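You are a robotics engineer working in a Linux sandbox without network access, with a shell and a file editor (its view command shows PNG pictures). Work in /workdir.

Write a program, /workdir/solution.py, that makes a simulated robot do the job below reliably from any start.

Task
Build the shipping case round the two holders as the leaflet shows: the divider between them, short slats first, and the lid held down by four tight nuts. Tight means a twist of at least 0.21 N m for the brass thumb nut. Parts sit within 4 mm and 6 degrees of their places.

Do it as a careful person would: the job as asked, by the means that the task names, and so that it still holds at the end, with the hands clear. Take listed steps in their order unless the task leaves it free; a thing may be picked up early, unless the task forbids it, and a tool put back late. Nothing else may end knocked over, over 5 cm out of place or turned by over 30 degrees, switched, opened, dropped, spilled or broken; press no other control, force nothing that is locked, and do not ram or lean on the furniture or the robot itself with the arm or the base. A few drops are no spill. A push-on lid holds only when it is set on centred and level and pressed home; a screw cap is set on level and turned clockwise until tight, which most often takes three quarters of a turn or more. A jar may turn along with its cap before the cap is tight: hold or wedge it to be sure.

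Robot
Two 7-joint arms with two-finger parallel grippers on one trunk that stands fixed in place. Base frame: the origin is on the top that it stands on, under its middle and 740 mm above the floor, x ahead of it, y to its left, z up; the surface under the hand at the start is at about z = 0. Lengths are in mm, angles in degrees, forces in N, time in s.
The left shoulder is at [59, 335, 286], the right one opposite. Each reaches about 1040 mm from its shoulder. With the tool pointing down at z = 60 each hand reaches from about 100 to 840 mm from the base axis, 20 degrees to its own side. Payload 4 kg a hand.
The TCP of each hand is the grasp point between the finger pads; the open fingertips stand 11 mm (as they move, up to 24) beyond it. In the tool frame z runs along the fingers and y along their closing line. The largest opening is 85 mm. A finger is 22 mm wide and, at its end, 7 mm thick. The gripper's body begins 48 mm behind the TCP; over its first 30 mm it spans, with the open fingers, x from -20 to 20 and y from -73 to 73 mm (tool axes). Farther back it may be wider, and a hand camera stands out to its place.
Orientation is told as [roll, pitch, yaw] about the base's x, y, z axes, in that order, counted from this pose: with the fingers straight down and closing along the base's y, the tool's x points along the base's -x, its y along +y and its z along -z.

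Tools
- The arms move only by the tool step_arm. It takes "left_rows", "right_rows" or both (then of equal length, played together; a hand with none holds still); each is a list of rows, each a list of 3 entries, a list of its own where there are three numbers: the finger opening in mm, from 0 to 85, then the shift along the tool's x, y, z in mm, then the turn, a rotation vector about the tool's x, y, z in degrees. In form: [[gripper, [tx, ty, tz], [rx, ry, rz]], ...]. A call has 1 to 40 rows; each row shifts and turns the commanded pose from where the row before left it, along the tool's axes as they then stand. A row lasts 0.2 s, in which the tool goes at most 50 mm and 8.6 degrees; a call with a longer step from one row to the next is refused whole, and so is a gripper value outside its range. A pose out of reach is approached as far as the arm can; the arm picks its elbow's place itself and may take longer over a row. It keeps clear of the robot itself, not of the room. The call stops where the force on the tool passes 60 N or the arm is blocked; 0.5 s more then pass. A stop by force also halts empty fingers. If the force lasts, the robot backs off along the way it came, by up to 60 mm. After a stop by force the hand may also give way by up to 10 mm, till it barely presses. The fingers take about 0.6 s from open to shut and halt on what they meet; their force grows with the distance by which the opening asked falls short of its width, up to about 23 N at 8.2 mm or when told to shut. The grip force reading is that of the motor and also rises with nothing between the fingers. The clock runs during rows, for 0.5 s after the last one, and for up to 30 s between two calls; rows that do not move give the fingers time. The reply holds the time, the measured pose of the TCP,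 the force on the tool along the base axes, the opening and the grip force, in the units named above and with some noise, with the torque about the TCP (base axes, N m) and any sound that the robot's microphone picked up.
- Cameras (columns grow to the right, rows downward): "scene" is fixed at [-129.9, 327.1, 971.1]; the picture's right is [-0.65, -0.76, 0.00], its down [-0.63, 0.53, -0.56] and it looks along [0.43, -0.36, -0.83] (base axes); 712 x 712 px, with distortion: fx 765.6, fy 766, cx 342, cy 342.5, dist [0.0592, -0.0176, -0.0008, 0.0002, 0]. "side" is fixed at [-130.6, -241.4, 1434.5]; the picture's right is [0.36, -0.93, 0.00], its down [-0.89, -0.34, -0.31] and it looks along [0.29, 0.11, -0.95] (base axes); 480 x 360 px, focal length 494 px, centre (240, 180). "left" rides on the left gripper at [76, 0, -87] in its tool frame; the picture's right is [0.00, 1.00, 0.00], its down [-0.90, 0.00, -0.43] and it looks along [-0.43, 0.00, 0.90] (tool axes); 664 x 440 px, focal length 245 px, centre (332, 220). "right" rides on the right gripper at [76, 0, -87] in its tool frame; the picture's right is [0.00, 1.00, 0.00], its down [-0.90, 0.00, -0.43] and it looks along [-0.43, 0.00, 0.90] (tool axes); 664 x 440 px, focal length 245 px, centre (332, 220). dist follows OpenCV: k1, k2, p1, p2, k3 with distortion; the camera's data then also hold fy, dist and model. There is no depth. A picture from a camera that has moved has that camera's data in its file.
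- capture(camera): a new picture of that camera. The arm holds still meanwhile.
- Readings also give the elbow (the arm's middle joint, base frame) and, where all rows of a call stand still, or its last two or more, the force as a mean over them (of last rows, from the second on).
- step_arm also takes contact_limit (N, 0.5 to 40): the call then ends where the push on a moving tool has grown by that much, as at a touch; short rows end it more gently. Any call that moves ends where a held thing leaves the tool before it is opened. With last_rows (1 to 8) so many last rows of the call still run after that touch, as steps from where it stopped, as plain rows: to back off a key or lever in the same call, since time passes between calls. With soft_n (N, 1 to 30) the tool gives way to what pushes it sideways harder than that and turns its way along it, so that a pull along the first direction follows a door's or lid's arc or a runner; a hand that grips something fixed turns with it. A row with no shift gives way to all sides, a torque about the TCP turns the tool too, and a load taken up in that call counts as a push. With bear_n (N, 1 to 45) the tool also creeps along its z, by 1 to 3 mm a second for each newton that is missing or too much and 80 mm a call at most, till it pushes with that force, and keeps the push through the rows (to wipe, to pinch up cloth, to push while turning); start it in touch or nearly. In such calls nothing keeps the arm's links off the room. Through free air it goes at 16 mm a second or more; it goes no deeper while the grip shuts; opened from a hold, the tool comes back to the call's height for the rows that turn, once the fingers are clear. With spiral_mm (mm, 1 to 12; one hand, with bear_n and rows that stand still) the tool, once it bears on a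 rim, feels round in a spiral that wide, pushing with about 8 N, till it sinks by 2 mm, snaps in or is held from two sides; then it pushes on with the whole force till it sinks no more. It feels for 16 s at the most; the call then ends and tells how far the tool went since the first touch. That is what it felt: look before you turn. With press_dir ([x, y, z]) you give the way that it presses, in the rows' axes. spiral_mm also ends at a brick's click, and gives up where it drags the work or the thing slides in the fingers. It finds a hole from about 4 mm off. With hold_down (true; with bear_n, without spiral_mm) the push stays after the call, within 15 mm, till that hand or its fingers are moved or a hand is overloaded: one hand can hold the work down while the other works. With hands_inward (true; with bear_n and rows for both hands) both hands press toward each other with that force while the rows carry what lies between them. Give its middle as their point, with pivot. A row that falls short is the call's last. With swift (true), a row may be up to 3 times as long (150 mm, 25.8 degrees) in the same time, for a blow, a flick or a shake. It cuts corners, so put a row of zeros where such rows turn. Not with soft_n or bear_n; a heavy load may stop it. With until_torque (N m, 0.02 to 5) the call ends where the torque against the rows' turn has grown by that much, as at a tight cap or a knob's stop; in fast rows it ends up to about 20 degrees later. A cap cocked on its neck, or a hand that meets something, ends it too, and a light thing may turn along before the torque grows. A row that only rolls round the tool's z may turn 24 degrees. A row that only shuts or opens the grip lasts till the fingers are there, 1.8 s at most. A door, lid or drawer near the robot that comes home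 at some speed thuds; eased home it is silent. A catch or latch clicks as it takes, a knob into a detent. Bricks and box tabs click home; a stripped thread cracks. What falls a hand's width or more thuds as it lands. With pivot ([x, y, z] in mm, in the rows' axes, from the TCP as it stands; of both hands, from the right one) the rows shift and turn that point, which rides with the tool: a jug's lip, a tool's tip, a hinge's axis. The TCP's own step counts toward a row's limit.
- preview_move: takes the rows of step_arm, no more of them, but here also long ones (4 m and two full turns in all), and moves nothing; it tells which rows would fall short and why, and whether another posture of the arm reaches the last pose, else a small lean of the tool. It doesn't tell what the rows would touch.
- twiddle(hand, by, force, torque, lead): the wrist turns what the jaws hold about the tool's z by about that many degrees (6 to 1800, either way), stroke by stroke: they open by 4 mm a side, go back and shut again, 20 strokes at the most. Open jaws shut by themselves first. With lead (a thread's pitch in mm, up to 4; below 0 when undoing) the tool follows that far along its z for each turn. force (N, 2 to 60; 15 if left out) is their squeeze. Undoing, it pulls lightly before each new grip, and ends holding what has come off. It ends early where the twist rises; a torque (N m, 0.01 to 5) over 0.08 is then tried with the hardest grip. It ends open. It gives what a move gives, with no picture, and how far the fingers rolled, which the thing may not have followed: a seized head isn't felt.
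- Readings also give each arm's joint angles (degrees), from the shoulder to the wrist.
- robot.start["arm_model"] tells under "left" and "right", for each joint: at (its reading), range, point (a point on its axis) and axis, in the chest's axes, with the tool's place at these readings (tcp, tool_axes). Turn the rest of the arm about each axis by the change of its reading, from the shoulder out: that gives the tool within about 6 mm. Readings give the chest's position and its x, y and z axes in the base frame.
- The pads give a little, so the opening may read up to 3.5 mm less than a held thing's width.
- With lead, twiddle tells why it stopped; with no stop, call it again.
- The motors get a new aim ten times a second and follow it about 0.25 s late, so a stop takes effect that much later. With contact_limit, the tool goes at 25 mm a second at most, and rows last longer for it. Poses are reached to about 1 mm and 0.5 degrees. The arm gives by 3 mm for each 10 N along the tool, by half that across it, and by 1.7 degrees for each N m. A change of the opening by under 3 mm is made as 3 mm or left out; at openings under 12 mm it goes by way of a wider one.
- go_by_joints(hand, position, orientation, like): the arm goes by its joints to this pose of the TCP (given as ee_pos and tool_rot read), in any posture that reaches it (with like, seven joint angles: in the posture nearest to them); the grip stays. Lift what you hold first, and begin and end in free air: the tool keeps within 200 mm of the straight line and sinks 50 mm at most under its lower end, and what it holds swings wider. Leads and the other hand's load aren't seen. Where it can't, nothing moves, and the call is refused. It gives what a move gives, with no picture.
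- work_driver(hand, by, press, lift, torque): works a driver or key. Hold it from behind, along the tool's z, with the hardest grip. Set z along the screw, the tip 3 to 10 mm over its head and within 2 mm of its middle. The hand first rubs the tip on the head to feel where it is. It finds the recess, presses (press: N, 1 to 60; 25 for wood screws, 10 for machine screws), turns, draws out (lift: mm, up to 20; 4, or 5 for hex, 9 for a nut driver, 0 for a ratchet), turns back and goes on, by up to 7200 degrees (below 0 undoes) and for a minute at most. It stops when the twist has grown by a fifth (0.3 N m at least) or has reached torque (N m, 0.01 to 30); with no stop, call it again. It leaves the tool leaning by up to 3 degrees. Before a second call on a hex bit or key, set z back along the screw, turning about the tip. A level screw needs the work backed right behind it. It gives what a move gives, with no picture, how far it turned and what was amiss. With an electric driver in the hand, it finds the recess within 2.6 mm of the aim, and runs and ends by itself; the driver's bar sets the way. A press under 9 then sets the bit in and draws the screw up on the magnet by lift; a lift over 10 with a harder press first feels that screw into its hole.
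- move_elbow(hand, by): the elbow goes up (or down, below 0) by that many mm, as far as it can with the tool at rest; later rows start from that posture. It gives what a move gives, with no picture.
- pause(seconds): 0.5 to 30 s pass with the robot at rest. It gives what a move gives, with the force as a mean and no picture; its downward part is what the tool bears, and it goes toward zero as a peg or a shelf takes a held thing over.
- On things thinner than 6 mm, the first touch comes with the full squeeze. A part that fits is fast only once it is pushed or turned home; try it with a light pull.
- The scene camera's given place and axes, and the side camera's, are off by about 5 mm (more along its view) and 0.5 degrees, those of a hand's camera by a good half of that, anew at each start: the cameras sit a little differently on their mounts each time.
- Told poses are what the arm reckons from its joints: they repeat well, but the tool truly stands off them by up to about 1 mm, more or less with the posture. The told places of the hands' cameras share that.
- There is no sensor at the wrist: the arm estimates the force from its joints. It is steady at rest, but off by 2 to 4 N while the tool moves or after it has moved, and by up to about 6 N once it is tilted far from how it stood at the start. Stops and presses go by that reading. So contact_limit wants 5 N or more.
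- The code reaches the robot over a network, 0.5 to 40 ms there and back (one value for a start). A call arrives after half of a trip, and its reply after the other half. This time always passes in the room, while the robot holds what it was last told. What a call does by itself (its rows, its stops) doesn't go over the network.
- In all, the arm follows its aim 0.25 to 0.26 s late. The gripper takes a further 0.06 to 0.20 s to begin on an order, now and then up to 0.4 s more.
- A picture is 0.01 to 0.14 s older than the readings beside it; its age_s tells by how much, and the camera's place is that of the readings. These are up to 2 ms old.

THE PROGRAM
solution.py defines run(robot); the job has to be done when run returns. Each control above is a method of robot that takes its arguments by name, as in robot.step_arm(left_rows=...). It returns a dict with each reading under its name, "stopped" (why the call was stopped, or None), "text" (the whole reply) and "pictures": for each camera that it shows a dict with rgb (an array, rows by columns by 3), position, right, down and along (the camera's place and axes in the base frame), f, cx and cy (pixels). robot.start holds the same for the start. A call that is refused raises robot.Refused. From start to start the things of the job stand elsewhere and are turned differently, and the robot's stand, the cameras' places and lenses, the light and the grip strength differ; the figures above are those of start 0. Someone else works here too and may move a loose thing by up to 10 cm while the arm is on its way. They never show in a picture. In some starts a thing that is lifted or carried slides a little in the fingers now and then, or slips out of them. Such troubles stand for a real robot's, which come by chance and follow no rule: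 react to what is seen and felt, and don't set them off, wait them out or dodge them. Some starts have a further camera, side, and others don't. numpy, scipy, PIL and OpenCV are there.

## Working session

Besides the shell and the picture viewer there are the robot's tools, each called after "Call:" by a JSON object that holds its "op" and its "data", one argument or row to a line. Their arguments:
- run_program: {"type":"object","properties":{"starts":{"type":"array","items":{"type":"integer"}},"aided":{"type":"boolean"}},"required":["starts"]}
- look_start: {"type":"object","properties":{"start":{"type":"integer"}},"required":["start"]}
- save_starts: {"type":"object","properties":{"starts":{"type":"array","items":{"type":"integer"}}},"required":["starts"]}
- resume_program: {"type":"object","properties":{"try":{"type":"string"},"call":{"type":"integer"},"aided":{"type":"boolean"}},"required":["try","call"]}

Start 0 reads:
time: 0.0
left_ee_pos: [427.6, 168.7, 290.5]
left_tool_rot: [0.0, 0.0, 0.1]
left_ft_force: [0.0, 0.0, 0.0]
left_moment: [0.0, 0.0, 0.0]
left_grip_width: 85.1
left_gripper_force: 0.0
left_joint angles: [-11.9, 20.5, -49.0, 92.3, 15.9, 74.6, 140.4]
left_elbow: [198.1, 367.0, 682.0]
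right_ee_pos: [468.0, -276.2, 285.2]
right_tool_rot: [0.0, -0.1, 0.0]
right_ft_force: [0.0, 0.0, 0.0]
right_moment: [0.0, 0.0, 0.0]
right_grip_width: 85.1
right_gripper_force: 0.1
right_joint angles: [-39.7, 38.5, -82.8, 90.9, 38.4, 84.8, 134.8]
right_elbow: [250.9, -503.0, 618.8]
chest position: [-0.0, -0.1, 285.9]
chest axes: [[1.0, 0.0004, 0.0], [-0.0004, 1.0, 0.0], [0.0, 0.0, 1.0]]
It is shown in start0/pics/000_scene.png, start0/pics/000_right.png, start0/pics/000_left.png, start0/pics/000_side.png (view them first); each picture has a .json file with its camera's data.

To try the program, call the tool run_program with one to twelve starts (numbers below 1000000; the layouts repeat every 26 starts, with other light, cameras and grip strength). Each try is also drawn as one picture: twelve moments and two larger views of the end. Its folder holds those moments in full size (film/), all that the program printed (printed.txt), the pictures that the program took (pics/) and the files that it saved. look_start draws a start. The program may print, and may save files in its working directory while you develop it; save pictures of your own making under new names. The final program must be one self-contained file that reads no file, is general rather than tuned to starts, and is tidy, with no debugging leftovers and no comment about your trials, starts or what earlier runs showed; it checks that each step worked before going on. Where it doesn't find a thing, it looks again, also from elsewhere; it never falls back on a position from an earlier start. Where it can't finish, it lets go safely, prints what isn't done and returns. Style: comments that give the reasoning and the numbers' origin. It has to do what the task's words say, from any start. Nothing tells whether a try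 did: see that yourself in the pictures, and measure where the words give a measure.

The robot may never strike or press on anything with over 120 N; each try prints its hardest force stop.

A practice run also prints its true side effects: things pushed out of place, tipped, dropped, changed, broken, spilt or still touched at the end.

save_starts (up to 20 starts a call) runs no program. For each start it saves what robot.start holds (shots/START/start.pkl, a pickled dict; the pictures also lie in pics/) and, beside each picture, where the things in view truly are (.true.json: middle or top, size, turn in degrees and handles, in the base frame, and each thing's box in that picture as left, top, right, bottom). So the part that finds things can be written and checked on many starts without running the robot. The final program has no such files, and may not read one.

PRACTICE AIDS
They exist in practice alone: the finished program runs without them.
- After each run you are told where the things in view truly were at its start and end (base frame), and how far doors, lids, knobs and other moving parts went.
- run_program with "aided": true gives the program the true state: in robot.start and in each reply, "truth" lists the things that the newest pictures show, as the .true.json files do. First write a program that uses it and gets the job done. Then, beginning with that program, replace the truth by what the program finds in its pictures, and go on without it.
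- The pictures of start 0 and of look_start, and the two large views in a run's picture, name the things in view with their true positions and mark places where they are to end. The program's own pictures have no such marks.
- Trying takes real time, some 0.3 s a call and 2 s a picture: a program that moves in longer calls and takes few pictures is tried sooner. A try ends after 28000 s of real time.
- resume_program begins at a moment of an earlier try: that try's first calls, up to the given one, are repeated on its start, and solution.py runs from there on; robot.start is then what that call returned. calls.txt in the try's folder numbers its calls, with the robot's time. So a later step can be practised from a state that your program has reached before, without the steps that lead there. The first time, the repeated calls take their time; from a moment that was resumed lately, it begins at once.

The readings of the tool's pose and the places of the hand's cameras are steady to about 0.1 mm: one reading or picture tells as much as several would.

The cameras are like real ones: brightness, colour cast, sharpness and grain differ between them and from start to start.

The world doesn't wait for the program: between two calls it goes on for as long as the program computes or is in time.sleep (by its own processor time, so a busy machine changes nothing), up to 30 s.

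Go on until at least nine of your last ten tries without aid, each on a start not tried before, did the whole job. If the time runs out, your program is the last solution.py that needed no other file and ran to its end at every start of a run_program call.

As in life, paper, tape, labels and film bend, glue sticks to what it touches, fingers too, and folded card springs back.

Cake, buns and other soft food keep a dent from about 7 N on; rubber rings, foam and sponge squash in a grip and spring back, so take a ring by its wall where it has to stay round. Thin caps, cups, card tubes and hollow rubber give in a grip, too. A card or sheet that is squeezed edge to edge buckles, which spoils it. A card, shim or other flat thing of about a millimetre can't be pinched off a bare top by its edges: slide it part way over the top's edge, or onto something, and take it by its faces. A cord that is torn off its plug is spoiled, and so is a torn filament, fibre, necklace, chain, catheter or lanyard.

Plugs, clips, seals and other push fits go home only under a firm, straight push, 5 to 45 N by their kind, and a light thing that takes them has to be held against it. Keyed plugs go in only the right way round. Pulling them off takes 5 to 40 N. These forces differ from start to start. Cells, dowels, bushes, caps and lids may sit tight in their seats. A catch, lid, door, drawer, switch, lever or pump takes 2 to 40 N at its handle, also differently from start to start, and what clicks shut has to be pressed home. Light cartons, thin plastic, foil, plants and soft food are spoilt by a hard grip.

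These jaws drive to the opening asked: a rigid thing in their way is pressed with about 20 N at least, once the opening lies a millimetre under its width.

```bash
cd /workdir && ls -laR . | head -100 && nproc && free -g && python3 -V
```

```text
.:
total 16
drwxr-xr-x  4 agent agent 4096 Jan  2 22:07 .
drwxr-xr-x 22 root  root  4096 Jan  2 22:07 ..
drwxr-xr-x  2 agent agent 4096 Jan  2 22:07 pics
drwxr-xr-x  3 agent agent 4096 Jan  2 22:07 start0

./pics:
total 8
drwxr-xr-x 2 agent agent 4096 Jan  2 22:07 .
drwxr-xr-x 4 agent agent 4096 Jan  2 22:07 ..

./start0:
total 12
drwxr-xr-x 3 agent agent 4096 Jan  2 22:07 .
drwxr-xr-x 4 agent agent 4096 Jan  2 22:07 ..
drwxr-xr-x 2 agent agent 4096 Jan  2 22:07 pics

./start0/pics:
total 1932
drwxr-xr-x 2 agent agent   4096 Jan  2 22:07 .
drwxr-xr-x 3 agent agent   4096 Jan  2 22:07 ..
-rw-r--r-- 1 agent agent    192 Jan  1  1970 000_left.json
-rw-r--r-- 1 agent agent 411770 Jan  1  1970 000_left.png
-rw-r--r-- 1 agent agent    193 Jan  1  1970 000_right.json
-rw-r--r-- 1 agent agent 456408 Jan  1  1970 000_right.png
-rw-r--r-- 1 agent agent    275 Jan  1  1970 000_scene.json
-rw-r--r-- 1 agent agent 757669 Jan  1  1970 000_scene.png
-rw-r--r-- 1 agent agent    198 Jan  1  1970 000_side.json
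-rw-r--r-- 1 agent agent 319758 Jan  1  1970 000_side.png
2
               total        used        free      shared  buff/cache   available
Mem:               3           0           3           0           0           3
Swap:              0           0           0
Python 3.13.15
```

View /workdir/start0/pics/000_scene.png

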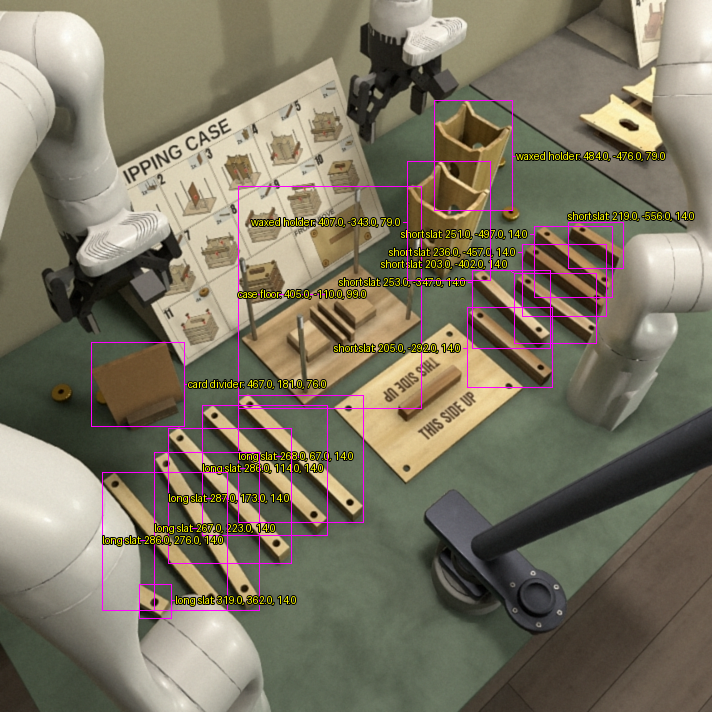

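View /workdir/start0/pics/000_right.png

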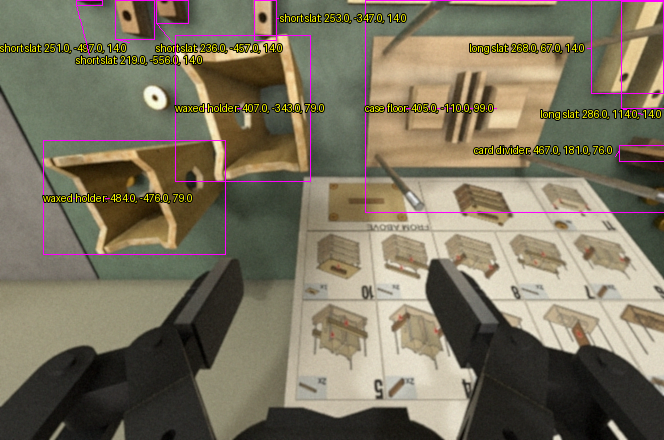

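View /workdir/start0/pics/000_left.png

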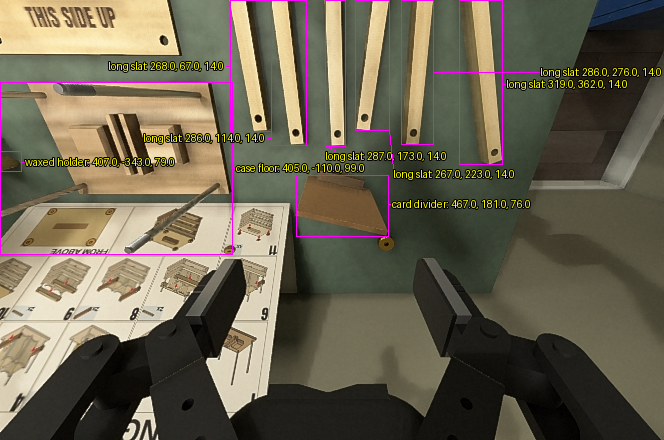

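View /workdir/start0/pics/000_side.png

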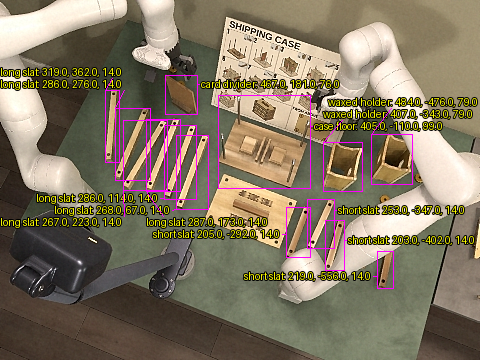

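Call:
{"op": "save_starts", "data": {
  "starts": [0,1,2,3,4,5,6,7,8,9,10,11,12,13,14,15,16,17,18,19]
}}

```text
shots/0: start.pkl, pics/000_scene.true.json, pics/000_right.true.json, pics/000_left.true.json, pics/000_side.true.json
shots/1: start.pkl, pics/000_scene.true.json, pics/000_right.true.json, pics/000_left.true.json, pics/000_side.true.json
shots/2: start.pkl, pics/000_scene.true.json, pics/000_right.true.json, pics/000_left.true.json, pics/000_side.true.json
shots/3: start.pkl, pics/000_scene.true.json, pics/000_right.true.json, pics/000_left.true.json, pics/000_side.true.json
shots/4: start.pkl, pics/000_scene.true.json, pics/000_right.true.json, pics/000_left.true.json, pics/000_side.true.json
shots/5: start.pkl, pics/000_scene.true.json, pics/000_right.true.json, pics/000_left.true.json, pics/000_side.true.json
shots/6: start.pkl, pics/000_scene.true.json, pics/000_right.true.json, pics/000_left.true.json, pics/000_side.true.json
shots/7: start.pkl, pics/000_scene.true.json, pics/000_right.true.json, pics/000_left.true.json, pics/000_side.true.json
shots/8: start.pkl, pics/000_scene.true.json, pics/000_right.true.json, pics/000_left.true.json, pics/000_side.true.json
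shots/9: start.pkl, pics/000_scene.true.json, pics/000_right.true.json, pics/000_left.true.json, pics/000_side.true.json
shots/10: start.pkl, pics/000_scene.true.json, pics/000_right.true.json, pics/000_left.true.json, pics/000_side.true.json
shots/11: start.pkl, pics/000_scene.true.json, pics/000_right.true.json, pics/000_left.true.json, pics/000_side.true.json
shots/12: start.pkl, pics/000_scene.true.json, pics/000_right.true.json, pics/000_left.true.json, pics/000_side.true.json
shots/13: start.pkl, pics/000_scene.true.json, pics/000_right.true.json, pics/000_left.true.json, pics/000_side.true.json
shots/14: start.pkl, pics/000_scene.true.json, pics/000_right.true.json, pics/000_left.true.json, pics/000_side.true.json
shots/15: start.pkl, pics/000_scene.true.json, pics/000_right.true.json, pics/000_left.true.json, pics/000_side.true.json
shots/16: start.pkl, pics/000_scene.true.json, pics/000_right.true.json, pics/000_left.true.json, pics/000_side.true.json
shots/17: start.pkl, pics/000_scene.true.json, pics/000_right.true.json, pics/000_left.true.json, pics/000_side.true.json
shots/18: start.pkl, pics/000_scene.true.json, pics/000_right.true.json, pics/000_left.true.json, pics/000_side.true.json
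shots/19: start.pkl, pics/000_scene.true.json, pics/000_right.true.json, pics/000_left.true.json, pics/000_side.true.json
```

```bash
cd /workdir && cat start0/pics/*.json; echo; pip list 2>/dev/null; which gcc g++ cc
```

```text
{"position": [350.5, 168.3, 378.1], "right": [0.0005, 1.0, -0.0007], "down": [0.9023, -0.0002, 0.431], "along": [0.431, -0.0008, -0.9023], "f": 245.0, "cx": 332.0, "cy": 220.0, "age_s": 0.017}{"position": [393.7, -275.6, 372.1], "right": [0.0005, 1.0, -0.0006], "down": [0.902, -0.0002, 0.4317], "along": [0.4317, -0.0008, -0.902], "f": 245.0, "cx": 332.0, "cy": 220.0, "age_s": 0.043}{"position": [-129.9, 327.1, 971.1], "right": [-0.6468, -0.7626, 0.0], "down": [-0.6304, 0.5347, -0.5627], "along": [0.4292, -0.364, -0.8266], "f": 765.6, "cx": 342.0, "cy": 342.5, "fy": 766.0, "dist": [0.0592, -0.0176, -0.0008, 0.0002, 0], "model": "radial", "age_s": 0.019}{"position": [-130.6, -241.4, 1434.5], "right": [0.3612, -0.9325, 0.0], "down": [-0.8874, -0.3438, -0.3071], "along": [0.2864, 0.1109, -0.9517], "f": 494.5, "cx": 240.0, "cy": 180.0, "age_s": 0.044}which: no gcc in (/usr/local/sbin:/usr/local/bin:/usr/sbin:/usr/bin:/sbin:/bin)
which: no g++ in (/usr/local/sbin:/usr/local/bin:/usr/sbin:/usr/bin:/sbin:/bin)
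which: no cc in (/usr/local/sbin:/usr/local/bin:/usr/sbin:/usr/bin:/sbin:/bin)
```

Call:
{"op": "save_starts", "data": {
  "starts": [20,21,22,23,24,25]
}}

```text
shots/20: start.pkl, pics/000_scene.true.json, pics/000_right.true.json, pics/000_left.true.json, pics/000_side.true.json
shots/21: start.pkl, pics/000_scene.true.json, pics/000_right.true.json, pics/000_left.true.json, pics/000_side.true.json
shots/22: start.pkl, pics/000_scene.true.json, pics/000_right.true.json, pics/000_left.true.json, pics/000_side.true.json
shots/23: start.pkl, pics/000_scene.true.json, pics/000_right.true.json, pics/000_left.true.json, pics/000_side.true.json
shots/24: start.pkl, pics/000_scene.true.json, pics/000_right.true.json, pics/000_left.true.json, pics/000_side.true.json
shots/25: start.pkl, pics/000_scene.true.json, pics/000_right.true.json, pics/000_left.true.json, pics/000_side.true.json
```

```bash
cd /workdir && ls -R shots/0; cat shots/0/pics/000_scene.true.json; echo; python3 -c "
import pickle
s=pickle.load(open('shots/0/start.pkl','rb'))
for k,v in s.items():
    if k=='pictures':
        for c,p in v.items(): print(c,{a:(b.shape if a=='rgb' else b) for a,b in p.items()})
    else: print(k,repr(v))
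import numpy,scipy,cv2,PIL
print(numpy.__version__,scipy.__version__,cv2.__version__,PIL.__version__)
"; python3 -c "import matplotlib" ; python3 -c "import torch"; python3 -c "import sklearn"; python3 -c "import numba"
```

```text
shots/0:
pics
start.pkl

shots/0/pics:
000_left.json
000_left.png
000_left.true.json
000_right.json
000_right.png
000_right.true.json
000_scene.json
000_scene.png
000_scene.true.json
000_side.json
000_side.png
000_side.true.json
{"time_s": 0.0, "things": [{"name": "case floor", "centre": [405.0, -110.0, 99.0], "size": [236.0, 154.0, 199.0], "yaw": -90.0, "tilt": 0, "foot_top_z": [0.0, 199.0], "box": [238, 186, 421, 408]}, {"name": "short slat", "centre": [205.0, -292.0, 14.0], "size": [154.0, 18.0, 27.0], "yaw": -1.0, "tilt": 0, "foot_top_z": [0.0, 27.0], "box": [467, 307, 552, 387]}, {"name": "short slat", "centre": [253.0, -347.0, 14.0], "size": [154.0, 18.0, 27.0], "yaw": -5.0, "tilt": 0, "foot_top_z": [0.0, 27.0], "box": [472, 270, 550, 348]}, {"name": "long slat", "centre": [268.0, 67.0, 14.0], "size": [236.0, 18.0, 27.0], "yaw": 3.0, "tilt": 0, "foot_top_z": [0.0, 27.0], "box": [238, 395, 363, 522]}, {"name": "long slat", "centre": [286.0, 114.0, 14.0], "size": [236.0, 18.0, 27.0], "yaw": 4.0, "tilt": 0, "foot_top_z": [0.0, 27.0], "box": [202, 405, 327, 535]}, {"name": "short slat", "centre": [203.0, -402.0, 14.0], "size": [154.0, 18.0, 27.0], "yaw": 2.0, "tilt": 0, "foot_top_z": [0.0, 27.0], "box": [514, 273, 596, 343]}, {"name": "short slat", "centre": [236.0, -457.0, 14.0], "size": [154.0, 18.0, 27.0], "yaw": 0.0, "tilt": 0, "foot_top_z": [0.0, 27.0], "box": [522, 244, 606, 316]}, {"name": "long slat", "centre": [287.0, 173.0, 14.0], "size": [236.0, 18.0, 27.0], "yaw": 3.0, "tilt": 0, "foot_top_z": [0.0, 27.0], "box": [168, 428, 291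, 563]}, {"name": "long slat", "centre": [267.0, 223.0, 14.0], "size": [236.0, 18.0, 27.0], "yaw": -5.0, "tilt": 0, "foot_top_z": [0.0, 27.0], "box": [154, 452, 259, 610]}, {"name": "short slat", "centre": [251.0, -497.0, 14.0], "size": [154.0, 18.0, 27.0], "yaw": -3.0, "tilt": 0, "foot_top_z": [0.0, 27.0], "box": [534, 226, 612, 297]}, {"name": "short slat", "centre": [219.0, -556.0, 14.0], "size": [154.0, 18.0, 27.0], "yaw": 4.0, "tilt": 0, "foot_top_z": [0.0, 27.0], "box": [568, 222, 623, 268]}, {"name": "long slat", "centre": [286.0, 276.0, 14.0], "size": [236.0, 18.0, 27.0], "yaw": 3.0, "tilt": 0, "foot_top_z": [0.0, 27.0], "box": [102, 472, 227, 610]}, {"name": "long slat", "centre": [319.0, 362.0, 14.0], "size": [236.0, 18.0, 27.0], "yaw": 21.0, "tilt": 0, "foot_top_z": [0.0, 27.0], "box": [139, 584, 171, 618]}, {"name": "waxed holder", "centre": [407.0, -343.0, 79.0], "size": [81.0, 96.0, 158.0], "yaw": -84.0, "tilt": 0, "foot_top_z": [0.0, 158.0], "box": [407, 161, 490, 280]}, {"name": "waxed holder", "centre": [484.0, -476.0, 79.0], "size": [81.0, 96.0, 158.0], "yaw": -85.0, "tilt": 0, "foot_top_z": [0.0, 158.0], "box": [434, 100, 512, 210]}, {"name": "card divider", "centre": [467.0, 181.0, 76.0], "size": [100.0, 6.0, 140.0], "yaw": -104.0, "tilt": 0, "foot_top_z": [6.0, 146.0], "box": [91, 342, 184, 426]}]}
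stopped None
text 'time: 0.0\nleft_ee_pos: [427.6, 168.7, 290.5]\nleft_tool_rot: [0.0, 0.0, 0.1]\nleft_ft_force: [0.0, 0.0, 0.0]\nleft_moment: [0.0, 0.0, 0.0]\nleft_grip_width: 85.1\nleft_gripper_force: 0.0\nleft_joint angles: [-11.9, 20.5, -49.0, 92.3, 15.9, 74.6, 140.4]\nleft_elbow: [198.1, 367.0, 682.0]\nright_ee_pos: [468.0, -276.2, 285.2]\nright_tool_rot: [0.0, -0.1, 0.0]\nright_ft_force: [0.0, 0.0, 0.0]\nright_moment: [0.0, 0.0, 0.0]\nright_grip_width: 85.1\nright_gripper_force: 0.1\nright_joint angles: [-39.7, 38.5, -82.8, 90.9, 38.4, 84.8, 134.8]\nright_elbow: [250.9, -503.0, 618.8]\nchest position: [-0.0, -0.1, 285.9]\nchest axes: [[1.0, 0.0004, 0.0], [-0.0004, 1.0, 0.0], [0.0, 0.0, 1.0]]'
time 0.0
left_ee_pos [427.6, 168.7, 290.5]
left_tool_rot [0.0, 0.0, 0.1]
left_ft_force [0.0, 0.0, 0.0]
left_moment [0.0, 0.0, 0.0]
left_grip_width 85.1
left_gripper_force 0.0
left_joint angles [-11.9, 20.5, -49.0, 92.3, 15.9, 74.6, 140.4]
left_elbow [198.1, 367.0, 682.0]
right_ee_pos [468.0, -276.2, 285.2]
right_tool_rot [0.0, -0.1, 0.0]
right_ft_force [0.0, 0.0, 0.0]
right_moment [0.0, 0.0, 0.0]
right_grip_width 85.1
right_gripper_force 0.1
right_joint angles [-39.7, 38.5, -82.8, 90.9, 38.4, 84.8, 134.8]
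right_elbow [250.9, -503.0, 618.8]
chest position [-0.0, -0.1, 285.9]
chest axes [[1.0, 0.0004, 0.0], [-0.0004, 1.0, 0.0], [0.0, 0.0, 1.0]]
scene {'position': array([-129.9,  327.1,  971.1]), 'right': array([-0.6468, -0.7626,  0.    ]), 'down': array([-0.6304,  0.5347, -0.5627]), 'along': array([ 0.4292, -0.364 , -0.8266]), 'f': 765.6, 'cx': 342.0, 'cy': 342.5, 'fy': 766.0, 'dist': array([ 0.0592, -0.0176, -0.0008,  0.0002,  0.    ]), 'model': 'radial', 'age_s': 0.019, 'rgb': (712, 712, 3)}
right {'position': array([ 393.7, -275.6,  372.1]), 'right': array([ 5.e-04,  1.e+00, -6.e-04]), 'down': array([ 9.020e-01, -2.000e-04,  4.317e-01]), 'along': array([ 4.317e-01, -8.000e-04, -9.020e-01]), 'f': 245.0, 'cx': 332.0, 'cy': 220.0, 'age_s': 0.043, 'rgb': (440, 664, 3)}
left {'position': array([350.5, 168.3, 378.1]), 'right': array([ 5.e-04,  1.e+00, -7.e-04]), 'down': array([ 9.023e-01, -2.000e-04,  4.310e-01]), 'along': array([ 4.310e-01, -8.000e-04, -9.023e-01]), 'f': 245.0, 'cx': 332.0, 'cy': 220.0, 'age_s': 0.017, 'rgb': (440, 664, 3)}
side {'position': array([-130.6, -241.4, 1434.5]), 'right': array([ 0.3612, -0.9325,  0.    ]), 'down': array([-0.8874, -0.3438, -0.3071]), 'along': array([ 0.2864,  0.1109, -0.9517]), 'f': 494.5, 'cx': 240.0, 'cy': 180.0, 'age_s': 0.044, 'rgb': (360, 480, 3)}
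arm_model {'left': {'at': [-11.92, 20.45, -49.01, 92.25, 15.88, 74.59, 140.4], 'range': [[-175.0, 175.0], [-126.0, 126.0], [-175.0, 175.0], [2.0, 145.0], [-175.0, 175.0], [-117.0, 117.0], [-175.0, 175.0]], 'point': [[60.0, 330.0, -128.3], [58.9, 335.3, 0.0], [129.5, 356.7, 197.2], [197.9, 366.8, 396.0], [349.2, 233.8, 342.2], [427.8, 168.7, 314.1], [427.7, 168.5, 146.6]], 'axis': [[0.0, 0.0, -1.0], [-0.2065, 0.9784, 0.0], [0.3419, 0.0722, 0.937], [0.5566, 0.7878, -0.2638], [0.7432, -0.614, -0.2658], [0.637, 0.7709, 0.0], [0.0, 0.0001, -1.0]], 'slides': [False, False, False, False, False, False, False], 'tcp': [427.7, 168.5, 4.6], 'tool_axes': [[-1.0, -0.0005, 0.0], [-0.0005, 1.0, 0.0], [0.0, 0.0001, -1.0]]}, 'right': {'at': [-39.72, 38.49, -82.83, 90.91, 38.36, 84.78, 134.78], 'range': [[-175.0, 175.0], [-126.0, 126.0], [-175.0, 175.0], [2.0, 145.0], [-175.0, 175.0], [-117.0, 117.0], [-175.0, 175.0]], 'point': [[60.0, -330.0, -128.3], [56.6, -334.1, 0.0], [153.2, -422.7, 164.7], [250.7, -502.6, 333.3], [393.6, -351.5, 318.4], [467.7, -276.5, 308.9], [467.8, -276.3, 141.4]], 'axis': [[0.0, 0.0, 1.0], [0.639, 0.7692, 0.0], [-0.4788, 0.3977, -0.7827], [-0.5176, 0.5922, 0.6176], [-0.7014, -0.707, 0.0901], [-0.7099, 0.7043, -0.0007], [-0.0011, -0.0001, 1.0]], 'slides': [False, False, False, False, False, False, False], 'tcp': [467.9, -276.3, -0.6], 'tool_axes': [[-1.0, -0.0003, -0.0011], [-0.0003, 1.0, 0.0001], [0.0011, 0.0001, -1.0]]}}
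2.3.5 1.16.1 4.12.0 12.3.0Traceback (most recent call last):
  File "<string>", line 1, in <module>
    import matplotlib
ModuleNotFoundError: No module named 'matplotlib'
Traceback (most recent call last):
  File "<string>", line 1, in <module>
    import torch
ModuleNotFoundError: No module named 'torch'
Traceback (most recent call last):
  File "<string>", line 1, in <module>
    import sklearn
ModuleNotFoundError: No module named 'sklearn'
Traceback (most recent call last):
  File "<string>", line 1, in <module>
    import numba
ModuleNotFoundError: No module named 'numba'
```

```bash
cd /workdir && mkdir -p tmp && python3 -c "
import pickle,cv2,numpy as np,json
for st in range(26):
    s=pickle.load(open(f'shots/{st}/start.pkl','rb'))
    print(st,s['left_ee_pos'],s['right_ee_pos'],s['left_tool_rot'],s['right_tool_rot'],s['chest position'],[(c,p['rgb'].shape[:2],p['f'],np.round(p['position']).tolist()) for c,p in s['pictures'].items() if c in ('scene','side')], s['pictures']['left']['f'],s['pictures']['left']['rgb'].shape, 'dist' in s['pictures']['left'])
"
python3 -c "
import pickle,cv2,numpy as np,json
s=pickle.load(open('/workdir/shots/0/start.pkl','rb'))
im=s['pictures']['scene']['rgb'][...,::-1]
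cv2.imwrite('/workdir/tmp/a.png',cv2.resize(im[40:420,90:450],None,fx=3.2,fy=3.2,interpolation=cv2.INTER_CUBIC))
cv2.imwrite('/workdir/tmp/b.png',cv2.resize(im,None,fx=1.7,fy=1.7,interpolation=cv2.INTER_CUBIC))
"
```

```text
0 [427.6, 168.7, 290.5] [468.0, -276.2, 285.2] [0.0, 0.0, 0.1] [0.0, -0.1, 0.0] [-0.0, -0.1, 285.9] [('scene', (712, 712), 765.6, [-130.0, 327.0, 971.0]), ('side', (360, 480), 494.5, [-131.0, -241.0, 1434.0])] 245.0 (440, 664, 3) False
1 [475.7, 408.1, 354.9] [369.0, -70.9, 336.7] [-0.1, 0.1, -0.2] [0.0, 0.0, 0.1] [-0.3, 0.1, 285.7] [('scene', (712, 712), 672.7, [385.0, 719.0, 831.0]), ('side', (360, 480), 494.5, [-299.0, 1176.0, 401.0])] 245.0 (440, 664, 3) False
2 [439.0, 581.6, 311.2] [376.3, -0.5, 348.4] [0.0, 0.0, -0.1] [0.1, 0.0, -0.1] [-0.1, -0.0, 285.7] [('scene', (712, 712), 686.5, [201.0, -748.0, 747.0]), ('side', (360, 480), 432.6, [-35.0, 9.0, 1151.0])] 245.0 (440, 664, 3) False
3 [367.7, 276.1, 328.2] [535.0, -92.6, 275.7] [-0.1, 0.1, 0.1] [-0.1, -0.1, 0.0] [-0.3, -0.0, 285.7] [('scene', (712, 712), 970.5, [-337.0, -1092.0, 1427.0]), ('side', (360, 480), 408.6, [-14.0, -98.0, 1135.0])] 245.0 (440, 664, 3) False
4 [456.5, 295.5, 256.2] [498.2, -215.7, 301.8] [0.0, -0.1, 0.0] [0.0, 0.2, 0.0] [-0.1, -0.0, 285.7] [('scene', (712, 712), 772.4, [-61.0, 470.0, 949.0]), ('side', (360, 480), 494.5, [-187.0, -85.0, 1435.0])] 245.0 (440, 664, 3) False
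5 [461.2, 287.9, 353.0] [375.6, -28.4, 307.6] [-0.1, -0.2, 0.0] [0.0, -0.1, 0.0] [-0.0, -0.1, 285.7] [('scene', (712, 712), 613.5, [368.0, -677.0, 888.0]), ('side', (360, 480), 446.9, [43.0, 875.0, 480.0])] 245.0 (440, 664, 3) False
6 [510.8, 374.7, 269.6] [373.3, -46.5, 324.8] [0.0, 0.0, 0.1] [0.0, 0.0, 0.0] [0.0, 0.0, 285.9] [('scene', (712, 712), 839.9, [475.0, -1002.0, 1077.0]), ('side', (360, 480), 405.4, [-28.0, 47.0, 1130.0])] 245.0 (440, 664, 3) False
7 [477.2, 259.4, 272.0] [438.4, -138.6, 266.5] [0.0, 0.0, 0.1] [0.0, 0.0, 0.1] [-0.0, 0.1, 285.8] [('scene', (712, 712), 618.6, [302.0, -788.0, 842.0]), ('side', (360, 480), 360.7, [3.0, 100.0, 1116.0])] 245.0 (440, 664, 3) False
8 [415.3, 351.3, 316.1] [534.9, -94.2, 271.5] [0.1, 0.0, 0.1] [0.0, -0.1, 0.1] [-0.1, -0.0, 285.8] [('scene', (712, 712), 693.4, [385.0, -764.0, 814.0]), ('side', (360, 480), 385.5, [-36.0, 160.0, 1103.0])] 245.0 (440, 664, 3) False
9 [415.1, 595.2, 277.5] [451.2, 89.5, 251.1] [0.0, 0.0, 0.1] [0.0, 0.0, 0.0] [-0.2, -0.1, 285.8] [('scene', (712, 712), 637.2, [322.0, -672.0, 801.0]), ('side', (360, 480), 418.5, [-81.0, 166.0, 1115.0])] 245.0 (440, 664, 3) False
10 [429.4, 164.2, 330.5] [465.8, -280.4, 272.1] [0.0, 0.0, 0.1] [-0.1, -0.1, 0.1] [0.0, 0.0, 285.6] [('scene', (712, 712), 828.3, [-251.0, -796.0, 1191.0]), ('side', (360, 480), 417.7, [-53.0, 17.0, 1101.0])] 245.0 (440, 664, 3) False
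11 [430.3, 163.8, 291.5] [422.7, -181.3, 314.0] [0.0, -0.1, 0.1] [0.0, -0.1, 0.0] [0.2, -0.0, 286.0] [('scene', (712, 712), 739.4, [179.0, -863.0, 872.0]), ('side', (360, 480), 431.5, [-26.0, 4.0, 1153.0])] 245.0 (440, 664, 3) False
12 [376.4, 263.7, 317.0] [452.1, -81.7, 344.4] [0.0, 0.0, 0.0] [-0.1, 0.1, 0.1] [-0.1, 0.1, 285.7] [('scene', (712, 712), 806.3, [224.0, -681.0, 894.0]), ('side', (360, 480), 440.4, [-60.0, 75.0, 1137.0])] 245.0 (440, 664, 3) False
13 [465.9, 280.1, 348.4] [430.0, -163.6, 350.2] [0.0, -0.1, 0.1] [0.0, 0.0, 0.0] [-0.1, -0.1, 285.8] [('scene', (712, 712), 663.3, [321.0, -901.0, 724.0]), ('side', (360, 480), 414.4, [33.0, 111.0, 1123.0])] 245.0 (440, 664, 3) False
14 [407.9, 504.4, 304.9] [376.2, 4.3, 256.1] [0.0, -0.1, 0.0] [0.0, 0.0, 0.1] [0.1, 0.1, 285.8] [('scene', (712, 712), 970.5, [122.0, 1176.0, 957.0]), ('side', (360, 480), 494.5, [-311.0, 1077.0, 1506.0])] 245.0 (440, 664, 3) False
15 [447.5, 104.9, 307.3] [488.0, -239.8, 249.2] [0.0, 0.0, 0.0] [-0.2, -0.1, 0.0] [-0.0, -0.0, 285.7] [('scene', (712, 712), 970.5, [569.0, -1426.0, 1280.0]), ('side', (360, 480), 376.5, [17.0, 131.0, 1098.0])] 245.0 (440, 664, 3) False
16 [411.6, 205.1, 306.6] [434.4, -151.1, 262.8] [0.0, 0.0, 0.0] [0.0, 0.0, 0.0] [-0.0, -0.1, 285.7] [('scene', (712, 712), 605.2, [372.0, -847.0, 832.0]), ('side', (360, 480), 414.4, [2.0, -44.0, 1134.0])] 245.0 (440, 664, 3) False
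17 [435.5, 613.7, 298.0] [375.5, 20.8, 324.1] [0.0, 0.0, 0.0] [0.0, 0.0, 0.0] [0.0, 0.1, 285.8] [('scene', (712, 712), 970.5, [432.0, -1393.0, 1110.0]), ('side', (360, 480), 494.5, [-618.0, 1520.0, 788.0])] 245.0 (440, 664, 3) False
18 [427.3, 170.2, 293.9] [519.7, -300.7, 251.2] [0.0, 0.0, 0.0] [-0.1, -0.1, 0.1] [0.0, 0.1, 285.8] [('scene', (712, 712), 757.1, [227.0, 651.0, 809.0]), ('side', (360, 480), 424.3, [-38.0, 58.0, 1106.0])] 245.0 (440, 664, 3) False
19 [421.8, 533.5, 301.6] [372.9, 49.0, 318.9] [0.1, 0.0, -0.1] [0.0, 0.0, 0.0] [0.0, -0.1, 285.8] [('scene', (712, 712), 727.8, [360.0, -526.0, 990.0]), ('side', (360, 480), 427.7, [-100.0, 15.0, 1129.0])] 245.0 (440, 664, 3) False
20 [438.7, 138.7, 275.2] [502.2, -208.0, 267.4] [0.0, 0.0, 0.0] [0.1, -0.1, 0.0] [0.1, 0.1, 285.9] [('scene', (712, 712), 727.1, [186.0, 731.0, 686.0]), ('side', (360, 480), 408.6, [-28.0, -54.0, 1120.0])] 245.0 (440, 664, 3) False
21 [393.4, 238.0, 331.8] [535.6, -92.9, 269.9] [0.0, 0.0, 0.0] [0.1, -0.2, 0.0] [-0.1, -0.1, 285.9] [('scene', (712, 712), 970.5, [301.0, -1128.0, 976.0]), ('side', (360, 480), 396.2, [-28.0, 163.0, 1151.0])] 245.0 (440, 664, 3) False
22 [466.2, 420.2, 348.3] [374.0, -40.9, 281.9] [-0.1, -0.2, 0.1] [0.0, 0.0, 0.0] [-0.1, -0.2, 285.8] [('scene', (712, 712), 797.4, [299.0, 783.0, 894.0]), ('side', (360, 480), 381.6, [22.0, 3.0, 1184.0])] 245.0 (440, 664, 3) False
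23 [402.9, 463.7, 330.9] [371.8, 58.3, 296.1] [0.0, 0.0, 0.0] [-0.1, 0.0, 0.0] [-0.1, 0.0, 285.9] [('scene', (712, 712), 672.1, [302.0, -607.0, 882.0]), ('side', (360, 480), 384.6, [-90.0, 61.0, 1105.0])] 245.0 (440, 664, 3) False
24 [412.7, 203.3, 330.1] [431.8, -158.4, 294.6] [0.0, -0.1, 0.0] [0.0, 0.0, 0.0] [0.2, 0.2, 285.9] [('scene', (712, 712), 851.4, [-121.0, 362.0, 975.0]), ('side', (360, 480), 463.9, [381.0, -189.0, 1524.0])] 245.0 (440, 664, 3) False
25 [441.0, 130.6, 252.2] [421.5, -182.6, 320.1] [0.0, -0.1, 0.0] [0.0, -0.1, 0.2] [-0.0, -0.1, 285.6] [('scene', (712, 712), 708.1, [223.0, 748.0, 687.0]), ('side', (360, 480), 345.9, [-33.0, 106.0, 1104.0])] 245.0 (440, 664, 3) False
```

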